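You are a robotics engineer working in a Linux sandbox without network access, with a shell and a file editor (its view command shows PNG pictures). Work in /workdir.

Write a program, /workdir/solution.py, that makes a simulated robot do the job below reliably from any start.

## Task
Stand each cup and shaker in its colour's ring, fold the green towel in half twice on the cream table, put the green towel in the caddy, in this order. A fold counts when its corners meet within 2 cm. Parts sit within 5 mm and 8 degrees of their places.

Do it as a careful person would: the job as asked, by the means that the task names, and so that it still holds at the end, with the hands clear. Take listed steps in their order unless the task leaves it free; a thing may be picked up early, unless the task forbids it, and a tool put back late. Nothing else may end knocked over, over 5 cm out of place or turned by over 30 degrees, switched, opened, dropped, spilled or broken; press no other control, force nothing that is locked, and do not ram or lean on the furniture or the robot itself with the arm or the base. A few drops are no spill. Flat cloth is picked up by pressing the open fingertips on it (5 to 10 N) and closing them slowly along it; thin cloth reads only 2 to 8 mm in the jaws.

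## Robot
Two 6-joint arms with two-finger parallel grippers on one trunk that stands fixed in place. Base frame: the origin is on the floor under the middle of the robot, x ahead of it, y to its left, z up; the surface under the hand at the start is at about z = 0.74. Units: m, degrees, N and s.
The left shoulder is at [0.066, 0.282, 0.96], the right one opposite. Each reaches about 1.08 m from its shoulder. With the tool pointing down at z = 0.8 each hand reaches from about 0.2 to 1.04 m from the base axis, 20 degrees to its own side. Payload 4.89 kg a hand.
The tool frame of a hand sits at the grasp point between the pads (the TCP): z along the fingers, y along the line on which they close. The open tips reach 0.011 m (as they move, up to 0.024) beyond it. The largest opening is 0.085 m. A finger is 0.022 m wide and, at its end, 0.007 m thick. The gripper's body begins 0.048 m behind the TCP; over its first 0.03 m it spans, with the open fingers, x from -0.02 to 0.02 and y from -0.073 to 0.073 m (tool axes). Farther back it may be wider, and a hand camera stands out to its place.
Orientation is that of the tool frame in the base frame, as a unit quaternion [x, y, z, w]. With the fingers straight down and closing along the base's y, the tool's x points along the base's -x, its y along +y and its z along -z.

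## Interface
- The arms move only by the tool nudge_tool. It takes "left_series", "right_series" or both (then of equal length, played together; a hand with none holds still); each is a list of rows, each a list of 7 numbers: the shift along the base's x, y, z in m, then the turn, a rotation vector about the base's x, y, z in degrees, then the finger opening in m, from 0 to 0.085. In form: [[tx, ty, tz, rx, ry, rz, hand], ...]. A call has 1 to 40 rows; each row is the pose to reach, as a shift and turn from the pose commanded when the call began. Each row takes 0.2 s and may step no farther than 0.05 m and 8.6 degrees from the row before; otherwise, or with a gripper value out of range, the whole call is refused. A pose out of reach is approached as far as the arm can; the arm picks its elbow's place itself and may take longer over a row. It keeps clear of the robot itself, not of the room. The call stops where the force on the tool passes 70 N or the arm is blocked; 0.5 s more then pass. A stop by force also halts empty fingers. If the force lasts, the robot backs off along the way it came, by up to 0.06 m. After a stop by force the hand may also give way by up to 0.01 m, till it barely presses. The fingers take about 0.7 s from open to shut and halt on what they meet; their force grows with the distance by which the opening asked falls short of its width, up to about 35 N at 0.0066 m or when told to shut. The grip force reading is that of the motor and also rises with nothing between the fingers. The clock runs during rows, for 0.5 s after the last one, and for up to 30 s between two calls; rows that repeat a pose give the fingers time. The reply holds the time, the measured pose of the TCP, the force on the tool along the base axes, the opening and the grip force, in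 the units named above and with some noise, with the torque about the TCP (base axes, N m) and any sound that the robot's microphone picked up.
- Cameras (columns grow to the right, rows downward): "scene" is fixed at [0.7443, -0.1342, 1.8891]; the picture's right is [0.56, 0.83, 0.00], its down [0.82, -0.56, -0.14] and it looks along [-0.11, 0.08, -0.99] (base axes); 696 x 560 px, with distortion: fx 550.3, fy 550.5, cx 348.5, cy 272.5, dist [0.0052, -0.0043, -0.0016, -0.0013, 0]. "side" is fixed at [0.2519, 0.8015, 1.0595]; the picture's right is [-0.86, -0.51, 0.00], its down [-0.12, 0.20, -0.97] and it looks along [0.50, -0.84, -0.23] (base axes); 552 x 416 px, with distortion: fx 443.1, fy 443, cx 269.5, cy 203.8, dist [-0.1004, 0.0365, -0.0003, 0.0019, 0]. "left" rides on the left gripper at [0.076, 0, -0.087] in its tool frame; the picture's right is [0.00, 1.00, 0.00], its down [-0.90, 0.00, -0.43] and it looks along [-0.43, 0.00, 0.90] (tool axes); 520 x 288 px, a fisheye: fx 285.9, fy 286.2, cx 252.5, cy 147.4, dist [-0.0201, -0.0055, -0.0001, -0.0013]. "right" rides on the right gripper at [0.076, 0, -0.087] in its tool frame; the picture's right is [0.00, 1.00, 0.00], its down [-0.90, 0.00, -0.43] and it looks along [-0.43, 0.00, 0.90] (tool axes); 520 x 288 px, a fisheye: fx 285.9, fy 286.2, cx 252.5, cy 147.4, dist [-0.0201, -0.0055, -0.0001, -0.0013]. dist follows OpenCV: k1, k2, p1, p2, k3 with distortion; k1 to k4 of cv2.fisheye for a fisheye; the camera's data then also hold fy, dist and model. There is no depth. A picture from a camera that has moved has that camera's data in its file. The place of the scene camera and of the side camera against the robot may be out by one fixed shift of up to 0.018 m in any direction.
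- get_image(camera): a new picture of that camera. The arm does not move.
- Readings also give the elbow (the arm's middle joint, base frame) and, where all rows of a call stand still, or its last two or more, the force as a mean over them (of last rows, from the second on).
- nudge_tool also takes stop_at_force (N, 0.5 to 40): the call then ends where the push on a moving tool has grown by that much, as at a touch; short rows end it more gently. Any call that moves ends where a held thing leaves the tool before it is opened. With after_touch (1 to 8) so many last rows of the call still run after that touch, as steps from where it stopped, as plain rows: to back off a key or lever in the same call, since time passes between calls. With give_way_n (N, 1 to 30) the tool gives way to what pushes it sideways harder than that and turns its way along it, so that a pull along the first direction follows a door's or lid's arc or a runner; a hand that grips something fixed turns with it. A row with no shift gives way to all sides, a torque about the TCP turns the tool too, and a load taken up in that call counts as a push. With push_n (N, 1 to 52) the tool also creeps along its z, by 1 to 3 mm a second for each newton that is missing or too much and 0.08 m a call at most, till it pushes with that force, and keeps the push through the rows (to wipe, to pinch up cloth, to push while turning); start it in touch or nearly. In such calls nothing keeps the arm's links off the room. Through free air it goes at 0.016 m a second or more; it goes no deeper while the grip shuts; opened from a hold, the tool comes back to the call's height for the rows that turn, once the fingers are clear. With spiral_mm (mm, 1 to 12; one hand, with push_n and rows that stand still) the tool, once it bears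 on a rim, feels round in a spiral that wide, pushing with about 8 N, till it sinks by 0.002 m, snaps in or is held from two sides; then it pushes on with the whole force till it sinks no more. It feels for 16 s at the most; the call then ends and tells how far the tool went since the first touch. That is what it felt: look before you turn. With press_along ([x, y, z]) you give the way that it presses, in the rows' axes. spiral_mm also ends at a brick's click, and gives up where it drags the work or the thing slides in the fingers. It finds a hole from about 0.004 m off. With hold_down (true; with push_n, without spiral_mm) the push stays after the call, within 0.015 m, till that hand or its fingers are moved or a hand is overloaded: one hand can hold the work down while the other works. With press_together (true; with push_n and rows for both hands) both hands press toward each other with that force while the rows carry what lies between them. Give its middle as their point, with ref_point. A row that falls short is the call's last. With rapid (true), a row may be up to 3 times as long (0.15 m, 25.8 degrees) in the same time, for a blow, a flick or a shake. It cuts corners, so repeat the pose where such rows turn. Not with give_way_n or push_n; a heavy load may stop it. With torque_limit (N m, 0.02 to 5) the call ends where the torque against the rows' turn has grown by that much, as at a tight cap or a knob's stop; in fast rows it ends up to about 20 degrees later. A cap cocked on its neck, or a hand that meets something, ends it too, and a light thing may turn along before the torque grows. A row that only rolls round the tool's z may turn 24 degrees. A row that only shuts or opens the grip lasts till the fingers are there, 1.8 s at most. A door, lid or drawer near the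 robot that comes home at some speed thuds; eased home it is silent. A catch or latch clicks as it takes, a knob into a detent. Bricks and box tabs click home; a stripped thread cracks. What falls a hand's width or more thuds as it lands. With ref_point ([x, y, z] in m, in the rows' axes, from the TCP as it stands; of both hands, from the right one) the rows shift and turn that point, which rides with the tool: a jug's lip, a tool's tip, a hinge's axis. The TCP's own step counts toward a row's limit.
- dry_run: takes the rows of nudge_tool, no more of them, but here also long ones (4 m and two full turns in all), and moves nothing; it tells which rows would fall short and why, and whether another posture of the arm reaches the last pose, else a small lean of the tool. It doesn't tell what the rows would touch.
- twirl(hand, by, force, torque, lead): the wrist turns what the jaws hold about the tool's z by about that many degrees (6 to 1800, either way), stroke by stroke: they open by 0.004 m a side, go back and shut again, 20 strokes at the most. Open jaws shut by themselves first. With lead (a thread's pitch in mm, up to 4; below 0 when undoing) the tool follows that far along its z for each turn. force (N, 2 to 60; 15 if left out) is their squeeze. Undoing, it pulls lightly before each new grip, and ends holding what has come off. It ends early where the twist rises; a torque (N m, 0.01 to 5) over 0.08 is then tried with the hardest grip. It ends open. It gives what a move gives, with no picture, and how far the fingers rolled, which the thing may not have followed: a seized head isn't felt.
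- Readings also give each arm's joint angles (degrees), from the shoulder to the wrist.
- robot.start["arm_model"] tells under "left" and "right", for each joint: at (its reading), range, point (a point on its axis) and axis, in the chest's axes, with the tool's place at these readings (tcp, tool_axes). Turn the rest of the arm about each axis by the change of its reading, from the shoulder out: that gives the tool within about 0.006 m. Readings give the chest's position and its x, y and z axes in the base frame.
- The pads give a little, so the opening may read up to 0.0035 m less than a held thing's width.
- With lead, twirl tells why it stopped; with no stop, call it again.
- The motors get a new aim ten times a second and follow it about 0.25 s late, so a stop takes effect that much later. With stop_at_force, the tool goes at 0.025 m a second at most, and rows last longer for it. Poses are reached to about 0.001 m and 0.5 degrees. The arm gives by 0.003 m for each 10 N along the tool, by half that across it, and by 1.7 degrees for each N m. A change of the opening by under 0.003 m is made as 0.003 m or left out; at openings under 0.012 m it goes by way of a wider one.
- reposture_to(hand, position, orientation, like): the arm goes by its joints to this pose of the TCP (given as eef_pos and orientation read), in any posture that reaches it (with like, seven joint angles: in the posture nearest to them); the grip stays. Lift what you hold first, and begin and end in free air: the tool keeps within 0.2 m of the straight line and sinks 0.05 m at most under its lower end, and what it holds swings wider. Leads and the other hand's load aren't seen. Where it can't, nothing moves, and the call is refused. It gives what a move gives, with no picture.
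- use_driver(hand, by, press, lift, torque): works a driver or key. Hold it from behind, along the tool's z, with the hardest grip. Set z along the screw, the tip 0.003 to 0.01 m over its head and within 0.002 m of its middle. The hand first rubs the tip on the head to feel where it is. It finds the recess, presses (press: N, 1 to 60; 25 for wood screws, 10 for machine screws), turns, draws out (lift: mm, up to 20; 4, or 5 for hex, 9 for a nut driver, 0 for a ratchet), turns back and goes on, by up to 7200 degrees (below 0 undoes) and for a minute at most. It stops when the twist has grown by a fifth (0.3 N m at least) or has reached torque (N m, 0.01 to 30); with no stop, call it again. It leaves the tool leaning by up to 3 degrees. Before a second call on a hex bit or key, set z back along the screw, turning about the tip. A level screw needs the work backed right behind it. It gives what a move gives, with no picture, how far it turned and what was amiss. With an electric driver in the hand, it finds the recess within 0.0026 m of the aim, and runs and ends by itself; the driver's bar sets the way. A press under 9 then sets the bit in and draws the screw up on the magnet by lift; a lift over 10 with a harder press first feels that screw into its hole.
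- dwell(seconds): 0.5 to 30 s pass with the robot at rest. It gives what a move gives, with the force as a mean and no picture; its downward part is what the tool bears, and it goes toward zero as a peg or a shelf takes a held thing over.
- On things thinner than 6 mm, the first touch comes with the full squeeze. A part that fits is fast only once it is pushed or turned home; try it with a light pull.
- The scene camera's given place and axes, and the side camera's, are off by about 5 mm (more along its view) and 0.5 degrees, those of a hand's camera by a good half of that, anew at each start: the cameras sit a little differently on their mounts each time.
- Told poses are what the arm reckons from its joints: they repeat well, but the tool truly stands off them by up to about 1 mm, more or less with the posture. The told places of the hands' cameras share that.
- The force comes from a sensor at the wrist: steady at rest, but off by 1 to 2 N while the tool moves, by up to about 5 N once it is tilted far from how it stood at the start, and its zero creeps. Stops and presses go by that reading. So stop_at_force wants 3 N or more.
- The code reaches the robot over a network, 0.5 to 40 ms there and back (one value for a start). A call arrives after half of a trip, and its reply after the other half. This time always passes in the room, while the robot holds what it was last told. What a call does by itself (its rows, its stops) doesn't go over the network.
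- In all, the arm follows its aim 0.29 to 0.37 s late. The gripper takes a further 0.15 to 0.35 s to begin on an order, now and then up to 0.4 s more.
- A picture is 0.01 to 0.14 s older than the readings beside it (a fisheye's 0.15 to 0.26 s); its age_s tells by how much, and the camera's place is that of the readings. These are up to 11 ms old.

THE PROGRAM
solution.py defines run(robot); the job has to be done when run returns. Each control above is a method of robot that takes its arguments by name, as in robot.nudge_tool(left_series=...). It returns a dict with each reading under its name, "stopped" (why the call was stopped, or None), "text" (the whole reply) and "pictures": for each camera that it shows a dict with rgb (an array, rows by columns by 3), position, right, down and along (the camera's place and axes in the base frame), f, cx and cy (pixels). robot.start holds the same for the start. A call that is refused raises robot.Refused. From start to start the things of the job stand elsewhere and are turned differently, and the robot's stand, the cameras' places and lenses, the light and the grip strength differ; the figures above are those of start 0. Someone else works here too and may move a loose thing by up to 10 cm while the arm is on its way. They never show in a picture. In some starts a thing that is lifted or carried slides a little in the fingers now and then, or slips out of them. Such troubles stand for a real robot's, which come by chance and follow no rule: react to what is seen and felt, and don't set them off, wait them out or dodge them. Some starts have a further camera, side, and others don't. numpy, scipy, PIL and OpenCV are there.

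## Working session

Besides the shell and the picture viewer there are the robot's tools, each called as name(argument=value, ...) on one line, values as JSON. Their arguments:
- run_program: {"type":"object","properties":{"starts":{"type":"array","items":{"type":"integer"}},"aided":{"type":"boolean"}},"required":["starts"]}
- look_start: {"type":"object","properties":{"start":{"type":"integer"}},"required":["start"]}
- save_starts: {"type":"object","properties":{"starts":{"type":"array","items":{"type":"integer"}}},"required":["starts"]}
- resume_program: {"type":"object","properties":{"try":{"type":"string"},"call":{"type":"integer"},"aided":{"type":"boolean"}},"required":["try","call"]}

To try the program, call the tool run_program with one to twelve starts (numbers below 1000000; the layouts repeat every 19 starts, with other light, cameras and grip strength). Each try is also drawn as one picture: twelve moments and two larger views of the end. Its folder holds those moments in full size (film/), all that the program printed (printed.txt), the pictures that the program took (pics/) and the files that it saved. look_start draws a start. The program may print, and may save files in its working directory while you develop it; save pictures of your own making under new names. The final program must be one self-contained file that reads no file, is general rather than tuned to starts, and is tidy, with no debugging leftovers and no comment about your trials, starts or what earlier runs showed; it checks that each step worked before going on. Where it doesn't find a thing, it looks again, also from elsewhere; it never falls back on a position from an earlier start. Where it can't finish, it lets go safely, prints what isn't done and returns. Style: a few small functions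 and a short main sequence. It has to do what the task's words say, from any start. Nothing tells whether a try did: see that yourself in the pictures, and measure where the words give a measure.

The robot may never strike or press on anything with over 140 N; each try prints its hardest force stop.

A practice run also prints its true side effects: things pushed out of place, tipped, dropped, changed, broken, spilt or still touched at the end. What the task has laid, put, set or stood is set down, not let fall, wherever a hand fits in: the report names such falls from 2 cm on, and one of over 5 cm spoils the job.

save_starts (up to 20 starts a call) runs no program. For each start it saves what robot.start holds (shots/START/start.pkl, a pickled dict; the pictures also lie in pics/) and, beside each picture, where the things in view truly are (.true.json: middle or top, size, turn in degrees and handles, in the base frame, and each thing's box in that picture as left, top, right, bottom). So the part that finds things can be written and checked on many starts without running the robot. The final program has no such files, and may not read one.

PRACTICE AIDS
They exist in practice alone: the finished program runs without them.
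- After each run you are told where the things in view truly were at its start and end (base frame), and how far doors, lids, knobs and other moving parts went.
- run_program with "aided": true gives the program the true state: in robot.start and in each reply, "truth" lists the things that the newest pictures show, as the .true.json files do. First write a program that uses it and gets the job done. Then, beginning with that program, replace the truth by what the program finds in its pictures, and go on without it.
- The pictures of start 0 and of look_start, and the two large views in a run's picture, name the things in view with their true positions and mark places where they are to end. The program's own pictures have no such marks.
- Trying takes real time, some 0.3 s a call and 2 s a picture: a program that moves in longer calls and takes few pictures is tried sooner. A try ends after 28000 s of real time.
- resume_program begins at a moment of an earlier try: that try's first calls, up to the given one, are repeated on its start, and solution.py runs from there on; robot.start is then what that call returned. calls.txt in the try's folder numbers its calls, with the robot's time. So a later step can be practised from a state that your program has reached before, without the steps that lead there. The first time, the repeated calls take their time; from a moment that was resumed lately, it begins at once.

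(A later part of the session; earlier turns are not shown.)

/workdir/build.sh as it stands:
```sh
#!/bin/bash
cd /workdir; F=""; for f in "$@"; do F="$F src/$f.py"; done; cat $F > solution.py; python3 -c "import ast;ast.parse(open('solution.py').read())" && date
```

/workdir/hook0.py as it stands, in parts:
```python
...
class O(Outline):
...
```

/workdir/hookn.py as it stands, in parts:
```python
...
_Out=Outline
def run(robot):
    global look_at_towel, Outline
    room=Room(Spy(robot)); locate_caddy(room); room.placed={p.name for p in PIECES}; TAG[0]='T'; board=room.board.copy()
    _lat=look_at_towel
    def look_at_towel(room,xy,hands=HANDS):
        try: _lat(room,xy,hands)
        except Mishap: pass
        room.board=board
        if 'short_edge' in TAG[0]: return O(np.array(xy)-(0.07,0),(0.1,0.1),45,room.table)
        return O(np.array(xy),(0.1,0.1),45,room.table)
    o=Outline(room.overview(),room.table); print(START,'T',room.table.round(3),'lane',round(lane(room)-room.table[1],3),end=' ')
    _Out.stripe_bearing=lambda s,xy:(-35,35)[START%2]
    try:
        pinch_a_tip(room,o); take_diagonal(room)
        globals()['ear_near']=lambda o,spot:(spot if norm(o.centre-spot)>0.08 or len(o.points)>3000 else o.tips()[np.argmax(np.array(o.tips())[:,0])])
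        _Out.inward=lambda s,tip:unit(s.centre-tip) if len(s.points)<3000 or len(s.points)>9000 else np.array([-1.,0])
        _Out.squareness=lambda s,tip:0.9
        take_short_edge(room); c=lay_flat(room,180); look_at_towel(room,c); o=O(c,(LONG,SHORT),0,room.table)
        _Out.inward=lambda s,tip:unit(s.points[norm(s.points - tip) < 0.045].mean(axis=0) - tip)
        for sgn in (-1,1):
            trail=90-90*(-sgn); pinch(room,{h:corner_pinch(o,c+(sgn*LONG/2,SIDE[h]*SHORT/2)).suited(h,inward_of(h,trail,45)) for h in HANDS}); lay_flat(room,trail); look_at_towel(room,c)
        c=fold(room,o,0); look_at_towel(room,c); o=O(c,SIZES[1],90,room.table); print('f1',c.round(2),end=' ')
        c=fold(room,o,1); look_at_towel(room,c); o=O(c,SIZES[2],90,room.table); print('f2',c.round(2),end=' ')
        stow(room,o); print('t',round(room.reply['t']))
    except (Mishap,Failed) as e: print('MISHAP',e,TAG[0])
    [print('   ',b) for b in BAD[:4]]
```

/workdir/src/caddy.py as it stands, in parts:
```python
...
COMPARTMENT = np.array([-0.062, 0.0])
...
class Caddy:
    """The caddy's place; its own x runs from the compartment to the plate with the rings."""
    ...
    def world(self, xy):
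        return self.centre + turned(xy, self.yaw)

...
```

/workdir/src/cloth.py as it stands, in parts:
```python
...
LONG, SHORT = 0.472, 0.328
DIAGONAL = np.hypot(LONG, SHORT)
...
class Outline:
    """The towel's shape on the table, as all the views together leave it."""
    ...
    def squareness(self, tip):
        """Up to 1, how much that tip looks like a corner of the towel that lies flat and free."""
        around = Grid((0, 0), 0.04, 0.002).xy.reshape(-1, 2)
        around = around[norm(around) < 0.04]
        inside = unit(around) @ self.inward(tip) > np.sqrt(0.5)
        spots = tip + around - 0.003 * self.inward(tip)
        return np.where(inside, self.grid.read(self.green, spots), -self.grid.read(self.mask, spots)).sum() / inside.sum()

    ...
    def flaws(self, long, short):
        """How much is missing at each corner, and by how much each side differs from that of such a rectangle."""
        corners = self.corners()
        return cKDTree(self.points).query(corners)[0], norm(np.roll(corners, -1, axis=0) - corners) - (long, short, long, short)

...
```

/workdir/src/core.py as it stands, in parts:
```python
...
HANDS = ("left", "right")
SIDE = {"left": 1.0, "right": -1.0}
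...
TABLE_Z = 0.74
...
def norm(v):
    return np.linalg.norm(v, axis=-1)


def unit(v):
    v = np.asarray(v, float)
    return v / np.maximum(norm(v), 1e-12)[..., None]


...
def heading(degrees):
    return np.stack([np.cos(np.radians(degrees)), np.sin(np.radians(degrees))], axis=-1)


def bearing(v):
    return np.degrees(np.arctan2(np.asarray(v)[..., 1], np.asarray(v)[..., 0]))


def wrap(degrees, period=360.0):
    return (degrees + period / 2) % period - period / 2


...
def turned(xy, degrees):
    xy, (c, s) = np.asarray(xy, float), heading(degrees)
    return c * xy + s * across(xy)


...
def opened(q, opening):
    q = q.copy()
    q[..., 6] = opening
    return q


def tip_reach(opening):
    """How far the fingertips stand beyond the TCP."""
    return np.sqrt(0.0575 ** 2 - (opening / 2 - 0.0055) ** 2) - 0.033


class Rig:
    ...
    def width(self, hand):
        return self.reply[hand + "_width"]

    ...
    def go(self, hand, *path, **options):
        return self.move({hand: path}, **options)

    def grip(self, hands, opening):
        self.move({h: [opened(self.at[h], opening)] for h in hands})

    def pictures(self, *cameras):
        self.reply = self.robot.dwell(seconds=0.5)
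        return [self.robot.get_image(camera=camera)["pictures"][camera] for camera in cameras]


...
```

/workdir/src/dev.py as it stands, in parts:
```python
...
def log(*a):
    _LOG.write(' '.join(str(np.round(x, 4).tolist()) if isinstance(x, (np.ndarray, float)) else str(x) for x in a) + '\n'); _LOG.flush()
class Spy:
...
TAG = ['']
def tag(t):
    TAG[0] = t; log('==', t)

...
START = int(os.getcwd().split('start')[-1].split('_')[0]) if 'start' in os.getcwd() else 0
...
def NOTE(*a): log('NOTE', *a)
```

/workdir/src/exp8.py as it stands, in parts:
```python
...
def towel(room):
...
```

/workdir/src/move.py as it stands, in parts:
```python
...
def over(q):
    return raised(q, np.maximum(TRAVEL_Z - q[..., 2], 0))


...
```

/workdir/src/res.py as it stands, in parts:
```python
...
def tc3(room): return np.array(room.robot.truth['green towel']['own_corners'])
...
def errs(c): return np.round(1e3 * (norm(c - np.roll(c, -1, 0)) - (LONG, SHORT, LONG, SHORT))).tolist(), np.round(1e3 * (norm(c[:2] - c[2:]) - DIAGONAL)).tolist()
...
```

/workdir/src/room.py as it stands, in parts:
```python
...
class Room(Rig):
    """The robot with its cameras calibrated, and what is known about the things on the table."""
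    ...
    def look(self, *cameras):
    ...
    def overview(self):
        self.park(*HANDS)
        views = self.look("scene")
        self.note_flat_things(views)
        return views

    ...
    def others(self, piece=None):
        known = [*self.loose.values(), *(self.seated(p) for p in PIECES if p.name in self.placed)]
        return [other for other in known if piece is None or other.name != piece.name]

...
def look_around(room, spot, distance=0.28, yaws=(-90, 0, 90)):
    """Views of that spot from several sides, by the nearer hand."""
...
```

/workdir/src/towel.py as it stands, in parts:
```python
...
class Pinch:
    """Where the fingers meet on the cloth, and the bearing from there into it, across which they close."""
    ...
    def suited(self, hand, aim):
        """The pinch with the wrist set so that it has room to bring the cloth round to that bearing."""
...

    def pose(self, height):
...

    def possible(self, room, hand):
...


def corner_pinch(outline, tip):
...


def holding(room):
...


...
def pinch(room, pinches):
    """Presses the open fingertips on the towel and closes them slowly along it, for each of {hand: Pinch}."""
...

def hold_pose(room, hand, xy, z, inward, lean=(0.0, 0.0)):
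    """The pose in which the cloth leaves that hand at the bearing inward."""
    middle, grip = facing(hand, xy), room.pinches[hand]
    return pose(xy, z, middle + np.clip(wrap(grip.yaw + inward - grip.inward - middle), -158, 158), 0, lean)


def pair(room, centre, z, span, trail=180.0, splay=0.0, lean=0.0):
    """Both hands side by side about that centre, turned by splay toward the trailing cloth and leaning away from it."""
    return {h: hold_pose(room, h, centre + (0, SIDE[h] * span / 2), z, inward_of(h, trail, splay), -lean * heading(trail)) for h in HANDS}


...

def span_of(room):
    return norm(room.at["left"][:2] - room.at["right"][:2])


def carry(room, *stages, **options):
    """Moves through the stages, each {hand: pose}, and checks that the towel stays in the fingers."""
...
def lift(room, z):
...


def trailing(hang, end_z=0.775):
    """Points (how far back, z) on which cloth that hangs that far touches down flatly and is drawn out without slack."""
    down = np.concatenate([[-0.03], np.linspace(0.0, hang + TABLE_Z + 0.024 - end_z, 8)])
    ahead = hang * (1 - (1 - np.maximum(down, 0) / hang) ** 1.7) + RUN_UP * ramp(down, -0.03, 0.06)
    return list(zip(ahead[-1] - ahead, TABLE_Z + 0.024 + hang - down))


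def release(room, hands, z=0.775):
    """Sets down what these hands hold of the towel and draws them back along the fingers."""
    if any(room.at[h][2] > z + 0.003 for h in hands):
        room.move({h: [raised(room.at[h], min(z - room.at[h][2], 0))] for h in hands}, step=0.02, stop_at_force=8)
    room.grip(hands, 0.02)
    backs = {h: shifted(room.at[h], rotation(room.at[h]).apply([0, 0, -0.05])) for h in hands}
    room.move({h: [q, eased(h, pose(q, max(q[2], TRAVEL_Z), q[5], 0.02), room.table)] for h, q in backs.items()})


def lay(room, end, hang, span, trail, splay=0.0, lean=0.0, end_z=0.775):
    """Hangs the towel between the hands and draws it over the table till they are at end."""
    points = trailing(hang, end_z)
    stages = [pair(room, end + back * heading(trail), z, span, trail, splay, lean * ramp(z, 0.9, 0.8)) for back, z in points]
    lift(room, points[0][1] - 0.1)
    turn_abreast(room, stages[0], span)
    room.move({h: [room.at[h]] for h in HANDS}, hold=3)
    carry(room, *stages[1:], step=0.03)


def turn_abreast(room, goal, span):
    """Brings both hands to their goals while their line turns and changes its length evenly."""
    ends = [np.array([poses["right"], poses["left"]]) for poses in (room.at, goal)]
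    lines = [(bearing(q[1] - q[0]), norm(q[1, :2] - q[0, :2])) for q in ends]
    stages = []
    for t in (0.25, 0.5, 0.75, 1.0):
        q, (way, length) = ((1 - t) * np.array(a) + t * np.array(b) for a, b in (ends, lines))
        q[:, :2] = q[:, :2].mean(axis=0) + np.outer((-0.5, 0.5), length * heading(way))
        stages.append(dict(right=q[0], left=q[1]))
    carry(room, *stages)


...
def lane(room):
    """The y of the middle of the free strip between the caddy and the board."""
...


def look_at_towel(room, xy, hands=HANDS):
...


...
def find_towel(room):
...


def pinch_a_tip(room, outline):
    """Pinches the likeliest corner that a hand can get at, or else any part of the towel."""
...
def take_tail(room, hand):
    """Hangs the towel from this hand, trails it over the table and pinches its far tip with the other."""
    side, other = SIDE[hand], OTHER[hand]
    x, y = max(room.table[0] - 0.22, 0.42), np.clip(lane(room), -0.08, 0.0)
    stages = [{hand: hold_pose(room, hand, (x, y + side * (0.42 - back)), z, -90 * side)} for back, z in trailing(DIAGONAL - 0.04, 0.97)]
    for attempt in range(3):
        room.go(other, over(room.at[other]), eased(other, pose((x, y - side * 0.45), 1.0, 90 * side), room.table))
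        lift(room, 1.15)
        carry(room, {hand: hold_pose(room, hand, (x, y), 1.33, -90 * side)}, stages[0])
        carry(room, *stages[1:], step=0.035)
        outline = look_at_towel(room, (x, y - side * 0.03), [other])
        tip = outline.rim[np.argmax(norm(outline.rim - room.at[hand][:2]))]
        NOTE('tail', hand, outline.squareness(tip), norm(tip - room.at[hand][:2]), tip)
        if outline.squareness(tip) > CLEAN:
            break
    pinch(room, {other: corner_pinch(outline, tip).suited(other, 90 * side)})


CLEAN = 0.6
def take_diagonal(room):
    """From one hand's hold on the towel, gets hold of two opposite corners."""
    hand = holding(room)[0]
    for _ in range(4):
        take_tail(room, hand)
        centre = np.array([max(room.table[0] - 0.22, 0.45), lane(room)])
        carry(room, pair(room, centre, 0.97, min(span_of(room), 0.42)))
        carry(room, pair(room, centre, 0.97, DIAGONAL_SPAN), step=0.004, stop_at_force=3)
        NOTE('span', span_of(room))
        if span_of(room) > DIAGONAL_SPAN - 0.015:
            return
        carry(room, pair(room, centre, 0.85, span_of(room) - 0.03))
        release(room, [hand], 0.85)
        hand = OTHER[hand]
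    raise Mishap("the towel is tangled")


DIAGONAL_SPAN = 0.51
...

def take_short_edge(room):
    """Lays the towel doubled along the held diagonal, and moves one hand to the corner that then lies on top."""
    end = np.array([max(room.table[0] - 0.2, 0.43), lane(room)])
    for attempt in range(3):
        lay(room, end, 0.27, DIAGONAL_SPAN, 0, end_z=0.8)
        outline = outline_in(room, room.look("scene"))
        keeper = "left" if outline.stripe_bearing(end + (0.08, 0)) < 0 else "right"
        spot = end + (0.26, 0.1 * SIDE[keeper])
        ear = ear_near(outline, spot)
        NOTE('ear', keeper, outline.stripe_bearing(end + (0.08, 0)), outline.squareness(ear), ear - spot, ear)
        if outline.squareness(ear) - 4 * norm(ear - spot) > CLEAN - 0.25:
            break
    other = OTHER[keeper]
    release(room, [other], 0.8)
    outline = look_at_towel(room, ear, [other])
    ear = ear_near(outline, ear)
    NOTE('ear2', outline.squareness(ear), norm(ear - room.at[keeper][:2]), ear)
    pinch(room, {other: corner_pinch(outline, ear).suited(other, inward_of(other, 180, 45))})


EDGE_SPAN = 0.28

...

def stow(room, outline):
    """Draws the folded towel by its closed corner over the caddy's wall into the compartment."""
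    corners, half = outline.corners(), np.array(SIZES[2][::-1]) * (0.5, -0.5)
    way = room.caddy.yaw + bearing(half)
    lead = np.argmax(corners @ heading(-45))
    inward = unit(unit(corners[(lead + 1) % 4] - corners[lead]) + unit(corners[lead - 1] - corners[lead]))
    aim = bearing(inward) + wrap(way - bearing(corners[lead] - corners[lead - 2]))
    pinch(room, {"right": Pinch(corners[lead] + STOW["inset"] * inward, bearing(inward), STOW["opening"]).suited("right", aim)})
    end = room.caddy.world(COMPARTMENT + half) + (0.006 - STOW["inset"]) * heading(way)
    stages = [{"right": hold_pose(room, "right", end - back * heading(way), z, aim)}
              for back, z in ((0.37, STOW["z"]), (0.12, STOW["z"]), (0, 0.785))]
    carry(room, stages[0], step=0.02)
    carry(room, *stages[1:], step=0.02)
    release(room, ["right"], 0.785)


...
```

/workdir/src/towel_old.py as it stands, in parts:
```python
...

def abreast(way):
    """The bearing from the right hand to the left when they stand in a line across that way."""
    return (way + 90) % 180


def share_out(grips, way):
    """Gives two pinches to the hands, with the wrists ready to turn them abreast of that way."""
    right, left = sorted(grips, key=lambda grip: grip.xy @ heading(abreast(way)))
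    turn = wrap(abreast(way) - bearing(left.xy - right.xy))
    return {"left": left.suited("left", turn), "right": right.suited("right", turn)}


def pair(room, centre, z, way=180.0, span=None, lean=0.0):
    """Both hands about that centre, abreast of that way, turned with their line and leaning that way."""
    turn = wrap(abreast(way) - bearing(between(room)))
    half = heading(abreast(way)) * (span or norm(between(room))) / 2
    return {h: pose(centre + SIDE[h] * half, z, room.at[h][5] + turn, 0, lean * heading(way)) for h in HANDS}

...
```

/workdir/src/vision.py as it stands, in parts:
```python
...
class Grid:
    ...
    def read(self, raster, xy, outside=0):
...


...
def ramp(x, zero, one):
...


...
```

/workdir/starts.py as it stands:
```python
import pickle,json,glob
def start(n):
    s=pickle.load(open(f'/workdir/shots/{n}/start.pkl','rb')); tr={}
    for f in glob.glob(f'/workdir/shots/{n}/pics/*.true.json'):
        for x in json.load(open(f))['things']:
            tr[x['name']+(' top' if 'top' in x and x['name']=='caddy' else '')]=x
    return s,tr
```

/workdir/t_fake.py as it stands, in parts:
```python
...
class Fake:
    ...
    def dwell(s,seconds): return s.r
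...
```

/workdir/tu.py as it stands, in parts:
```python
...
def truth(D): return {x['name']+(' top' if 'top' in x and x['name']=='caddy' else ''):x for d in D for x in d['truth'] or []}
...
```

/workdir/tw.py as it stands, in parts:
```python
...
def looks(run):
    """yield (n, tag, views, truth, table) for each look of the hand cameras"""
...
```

```bash
cd /workdir; python3 - <<'E'
s=open('/workdir/src/towel.py').read()
a=s.index('def pair('); b=s.index('def span_of')
s=s[:a]+'''def abreast(way):
    """The bearing from the right hand to the left when they stand in a line across that way."""
    return (way + 90) % 180


def inward_of(hand, way, splay=45.0):
    """The bearing of the cloth from a hand of a pair that goes that way: toward the other hand, and back by splay."""
    to_other = abreast(way) + 180 * (hand == "left")
    return to_other + splay * np.sign(wrap(way + 180 - to_other))


def pair(room, centre, z, span, way, splay=45.0):
    """Both hands side by side about that centre, with the held tips pointing outward and by splay that way."""
    return {h: hold_pose(room, h, centre + SIDE[h] * span / 2 * heading(abreast(way)), z, inward_of(h, way, splay)) for h in HANDS}


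'''+s[b:]
s=s.replace("def hold_pose(room, hand, xy, z, inward, lean=(0.0, 0.0)):","def hold_pose(room, hand, xy, z, inward):").replace("-158, 158), 0, lean)","-158, 158), 0)")
a=s.index('def trailing('); b=s.index('def release')
s=s[:a]+'''def trailing(hang, height=0.011, run_up=0.1):
    """Points (how far back, z) that draw cloth which hangs that far over the table, without slack, till the fingertips are at that height."""
    down = np.linspace(0.0, hang - height, 8)
    down = np.append(-0.03, down) if run_up else down
    ahead = hang * (1 - np.minimum(1 - down / hang, 1) ** 1.7) + run_up * np.sqrt(ramp(down, -0.03, down[-1]))
    return list(zip(ahead[-1] - ahead, TABLE_Z + tip_reach(0) + hang - down))


'''+s[b:]
a=s.index('def lay('); b=s.index('def turn_abreast')
s=s[:a]+'''def lay(room, stages):
    """Hangs the towel between the hands at the first stage, lets it come to rest and draws it through the others."""
    lift(room, stages[0]["left"][2] - 0.12)
    turn_abreast(room, stages[0])
    room.robot.dwell(seconds=0.5)
    carry(room, *stages[1:], step=0.03)


'''+s[b:]
s=s.replace("def turn_abreast(room, goal, span):","def turn_abreast(room, goal):")
s=s.replace("for back, z in trailing(DIAGONAL - 0.04, 0.97)]","for back, z in trailing(DIAGONAL - 0.04, 0.2)]")
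s=s.replace("min(span_of(room), 0.42)))","min(span_of(room), 0.42), 180, 0))").replace("0.97, DIAGONAL_SPAN), step","0.97, DIAGONAL_SPAN, 180, 0), step").replace("span_of(room) - 0.03))","span_of(room) - 0.03, 180, 0))")
s=s.replace("lay(room, end, 0.27, DIAGONAL_SPAN, 0, end_z=0.8)","lay(room, [pair(room, end + (back, 0), z, DIAGONAL_SPAN, 180, 0) for back, z in trailing(0.27, 0.035)])")
s=s.replace("inward_of(other, 180, 45))})","inward_of(other, 0))})")
a=s.index('EDGE_SPAN = 0.28')
s=s[:a]+'''EDGE_SPAN = 0.29


def lay_flat(room):
    """Lays the towel out, away from the robot, from the held corners of a short edge; returns where its middle lies."""
    centre = np.array([max(room.table[0] - 0.08, 0.62), lane(room)])
    lay(room, [pair(room, centre + (LONG / 2 - 0.02 - back, 0), z, EDGE_SPAN, 0) for back, z in trailing(LONG - 0.03)])
    release(room, HANDS)
    return centre


def edge_pinches(room, outline, way):
    """Pinches for the free corners of a short edge that faces about that way, or None."""
    tips = [tip for tip in outline.tips() if outline.squareness(tip) > CLEAN]
    for right, left in sorted(((a, b) for a in tips for b in tips), key=lambda ends: -min(map(outline.squareness, ends))):
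        line = left - right
        if abs(norm(line) - SHORT + 0.01) < 0.025 and unit(line)[1] > 0.5 and (right + line / 2 - outline.centre) @ heading(way) > 0:
            grips = {h: corner_pinch(outline, tip).suited(h, inward_of(h, way)) for h, tip in zip(HANDS, (left, right))}
            if all(grip.possible(room, h) for h, grip in grips.items()):
                return grips
    return None


def spread(room, outline):
    """Lays the towel out, by its far edge or else by way of a diagonal; returns where it lies then."""
    grips = outline and outline.area > 0.75 * LONG * SHORT and edge_pinches(room, outline, 0)
    if grips:
        pinch(room, grips)
    else:
        if outline:
            pinch_a_tip(room, outline)
        take_diagonal(room)
        take_short_edge(room)
    return lay_flat(room)


# ---------------------------------------------------------------- folding the towel and putting it away

SIZES = ((LONG, SHORT), (SHORT, LONG / 2), (LONG / 2, SHORT / 2))
FOLD_WAYS = (135, 180)
FOLD = [dict(held=0.015, slack=0.004, landing=(0.016, 0.012), z=0.777), dict(held=0.02, slack=0.004, landing=(0.018, 0.014), z=0.779)]
PAIR = dict(inset=0.03, opening=0.075)
STOW = dict(opening=0.06, inset=0.02, z=0.84)


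def lower_corner(room, view, hand, way, spot):
    """The corner of the lower half near that spot, and how square it looks."""
    outline = Outline([view], room.table)
    near = outline.rim[norm(outline.rim - spot) < 0.09]
    if not len(near):
        return spot, 0.0
    tip = near[np.argmin(near @ heading(inward_of(hand, way)))]
    return tip, outline.squareness(tip)


def fold(room, folds):
    """Lays the lower half of the held towel down backward, and brings the held corners over onto its corners."""
    how, way, (length, width), span = FOLD[folds], FOLD_WAYS[folds], SIZES[folds], span_of(room)
    centre = np.array([max(room.table[0] - 0.12, 0.56), lane(room)])
    ahead, side = heading(way), heading(abreast(way))
    crease, top = centre - length / 4 * ahead, length / 2 - how["held"]
    hang = length - how["held"]
    under = [(back, z) for back, z in trailing(hang, hang * (1 - (length / 2 - how["slack"]) / hang) ** (1 / 1.7))]
    above = trailing(top, 0.06, 0)
    points = under + [(above[0][0] - back, z) for back, z in above]
    for attempt in range(3):
        lay(room, [pair(room, crease + s * ahead, z, span, way) for s, z in points])
        spots = {h: crease + (length / 2 - how["slack"]) * ahead + SIDE[h] * width / 2 * side for h in HANDS}
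        found = {h: lower_corner(room, view, h, way, spots[h]) for h, view in zip(HANDS, room.look(*HANDS))}
        NOTE('lower', folds, *[x for h in HANDS for x in (turned(found[h][0] - spots[h], -way) * 1e3, found[h][1])])
        if all(square > CLEAN and norm(tip - spots[h]) < 0.04 for h, (tip, square) in found.items()):
            break
        carry(room, pair(room, crease, points[len(under)][1], span, way))
    else:
        found = {h: (spots[h], 0) for h in HANDS}
    ends = {h: found[h][0] - how["landing"][0] * ahead - SIDE[h] * how["landing"][1] * side for h in HANDS}
    excess = max(norm(ends["left"] - ends["right"]) - span - 0.008, 0) / 2
    carry(room, *({h: pose(ends[h] - SIDE[h] * excess * side, z, room.at[h][5], 0) for h in HANDS} for z in (0.795, how["z"])), step=0.015)
    BEFORE_RELEASE(room, folds, way)
    release(room, HANDS, how["z"])
    return centre


def side_pinches(room, outline):
    """Pinches for both ends of that side of the once folded towel which faces the robot."""
    corners = outline.corners()
    corners = np.roll(corners, 2 * int((corners[1] - corners[3]) @ heading(225) < 0), axis=0)
    grips = {}
    for hand, i, (inset, opening) in (("left", 1, (PAIR["inset"], PAIR["opening"])), ("right", 2, (CORNER_INSET, CORNER_OPENING))):
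        inward = unit(unit(corners[i + 1] - corners[i]) + unit(corners[i - 1] - corners[i]))
        grips[hand] = Pinch(corners[i] + inset * inward, bearing(inward), opening).suited(hand, inward_of(hand, FOLD_WAYS[1]))
    return grips


'''+s[s.index('def stow('):]
open('/workdir/src/towel.py','w').write(s)
E
cat > src/exp10.py <<'E'
RNG = np.random.default_rng(START + 200)
def pick(*a): return a[RNG.integers(len(a))]
def mm(x): return np.round(1e3 * np.asarray(x)).astype(int).tolist()
LAST = {}
def BEFORE_RELEASE(room, folds, way):
    t = TAG[0]; tag('T held'); room.pictures(*HANDS); TAG[0] = t; LAST.update(tcp={h: room.at[h].copy() for h in HANDS}, held=tc3(room), way=way)
def report(room, folds):
    c = tc3(room); out = []
    for h in HANDS:
        q = LAST['tcp'][h]; f = lambda p: mm(np.append(turned(p[:2] - q[:2], -LAST['way']) * (1, -SIDE[h]), p[2] - 0.741))
        out += [h] + [(int(k), f(LAST['held'][k]), f(c[k])) for k in range(4) if norm(LAST['held'][k, :2] - q[:2]) < 0.09]
    log('LANDED', folds, *out)
def apart(c): return mm([norm(c[i] - c[j]) for i, j in ((0, 1), (2, 3), (0, 3), (1, 2), (0, 2), (1, 3))])
def run(robot):
    global CORNER_INSET, CORNER_OPENING
    room = Room(Spy(robot)); room.overview(); pickle.dump((room.table, room.white, room.mount), open('room.pkl', 'wb'))
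    room.caddy = Caddy(np.array(room.robot.truth['cream table']['top'][:2]) + (0.065, -0.39), 0.0)
    spot, folds = None, 0
    while room.reply['t'] < LIMIT or (folds and room.reply['t'] < LIMIT + 80):
        try:
            TAG[0] = 'T'; CORNER_INSET, CORNER_OPENING = 0.024, 0.062
            if holding(room): spot = spread(room, None)
            o = find_towel(room) if spot is None else look_at_towel(room, spot); c = tc3(room)
            log('STATE', folds, 'area %.2f' % (o.area / np.prod(SIZES[folds])), *map(mm, o.flaws(*SIZES[folds])), 'true', apart(c) if folds else errs(c[:, :2])[0], 'z', mm(c[:, 2] - 0.741))
            if folds: report(room, folds)
            if folds == 2:
                stow(room, o); tag('T end'); look_around(room, room.caddy.world(COMPARTMENT), 0.28, [0]); log('STOW', apart(tc3(room))); return
            if folds == 1 and max(sorted(apart(c))[:2]) < 45:
                PAIR.update(pick(dict(inset=0.03, opening=0.075), dict(inset=0.038, opening=0.085), dict(inset=0.026, opening=0.065)))
                pinch(room, side_pinches(room, o)); log('PAIR', PAIR, mm([room.width(h) for h in HANDS])); lift(room, 0.83)
                tag('T lifted'); room.pictures(*HANDS); TAG[0] = 'T'; log('LIFTED', mm(tc3(room)[:, 2] - 0.741))
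                spot = fold(room, 1); folds = 2; continue
            folds = 0
            CORNER_INSET, CORNER_OPENING = style = pick((0.024, 0.062), (0.018, 0.056))
            grips = o.area > 0.75 * LONG * SHORT and edge_pinches(room, o, 150)
            if grips:
                FOLD[0].update(slack=pick(0.0, 0.008))
                pinch(room, grips); log('EDGE', style, FOLD[0], mm([room.width(h) for h in HANDS])); spot = fold(room, 0); folds = 1
            else:
                CORNER_INSET, CORNER_OPENING = 0.024, 0.062; spot = spread(room, o)
        except Mishap as e:
            log('MISHAP', e); spot = None; folds = 0
            if len(holding(room)) == 2: room.grip(['right'], 0.03)
            for h in HANDS:
                if h not in holding(room): room.go(h, opened(over(room.at[h]), 0.06))
LIMIT = 330
E
python3 - <<'E'
s=open('/workdir/hookn.py').read()
a=s.index("        take_short_edge(room)"); b=s.index("        stow(room,o)")
s=s[:a]+'''        take_short_edge(room); c=lay_flat(room); look_at_towel(room,c); o=O(c,(LONG,SHORT),0,room.table)
        _Out.inward=lambda s,tip:unit(s.points[norm(s.points - tip) < 0.045].mean(axis=0) - tip)
        pinch(room,edge_pinches(room,o,0)); lay_flat(room); look_at_towel(room,c)
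        globals()['lower_corner']=lambda room,view,hand,way,spot:(spot,0.9); globals()['BEFORE_RELEASE']=lambda *a:0; _l=Room.look; Room.look=lambda s,*c:_l(s)*len(c)
        pinch(room,edge_pinches(room,o,150)); c=fold(room,0); look_at_towel(room,c); o=O(c,SIZES[1],45,room.table); print('f1',c.round(2),end=' ')
        g=side_pinches(room,o); print([g[h].xy.round(2) for h in HANDS],end=' '); pinch(room,g); c=fold(room,1); look_at_towel(room,c); o=O(c,SIZES[2],90,room.table); print('f2',c.round(2),end=' ')
'''+s[b:]
open('/workdir/hookn.py','w').write(s)
E
./build.sh core vision pieces caddy move plan room handle cloth towel dev res tr exp10; for n in 0 2 5 6 7 13; do python3 t_fake.py $n "$(cat hookn.py)" 2>&1 | tail -6; done
```

```text
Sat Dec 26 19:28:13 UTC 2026
0 T [ 0.634 -0.028] lane 0.03 f1 [0.56 0.  ] [array([ 0.39, -0.03]), array([ 0.53, -0.17])] f2 [0.56 0.  ] t 243
2 T [ 0.574 -0.124] lane 0.03 f1 [ 0.56 -0.09] [array([ 0.39, -0.13]), array([ 0.53, -0.27])] f2 [ 0.56 -0.09] t 242
5 T [ 0.63 -0.04] lane 0.03 f1 [ 0.56 -0.01] [array([ 0.39, -0.04]), array([ 0.53, -0.18])] f2 [ 0.56 -0.01] t 243
6 T [ 0.638 -0.196] lane 0.03 f1 [ 0.56 -0.17] [array([ 0.39, -0.2 ]), array([ 0.53, -0.34])] f2 [ 0.56 -0.17] t 243
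7 T [0.578 0.016] lane 0.03 f1 [0.56 0.05] [array([0.39, 0.01]), array([ 0.53, -0.13])] f2 [0.56 0.05] t 242
13 T [ 0.738 -0.192] lane 0.02 MISHAP the towel lies where it cannot be pinched T
```

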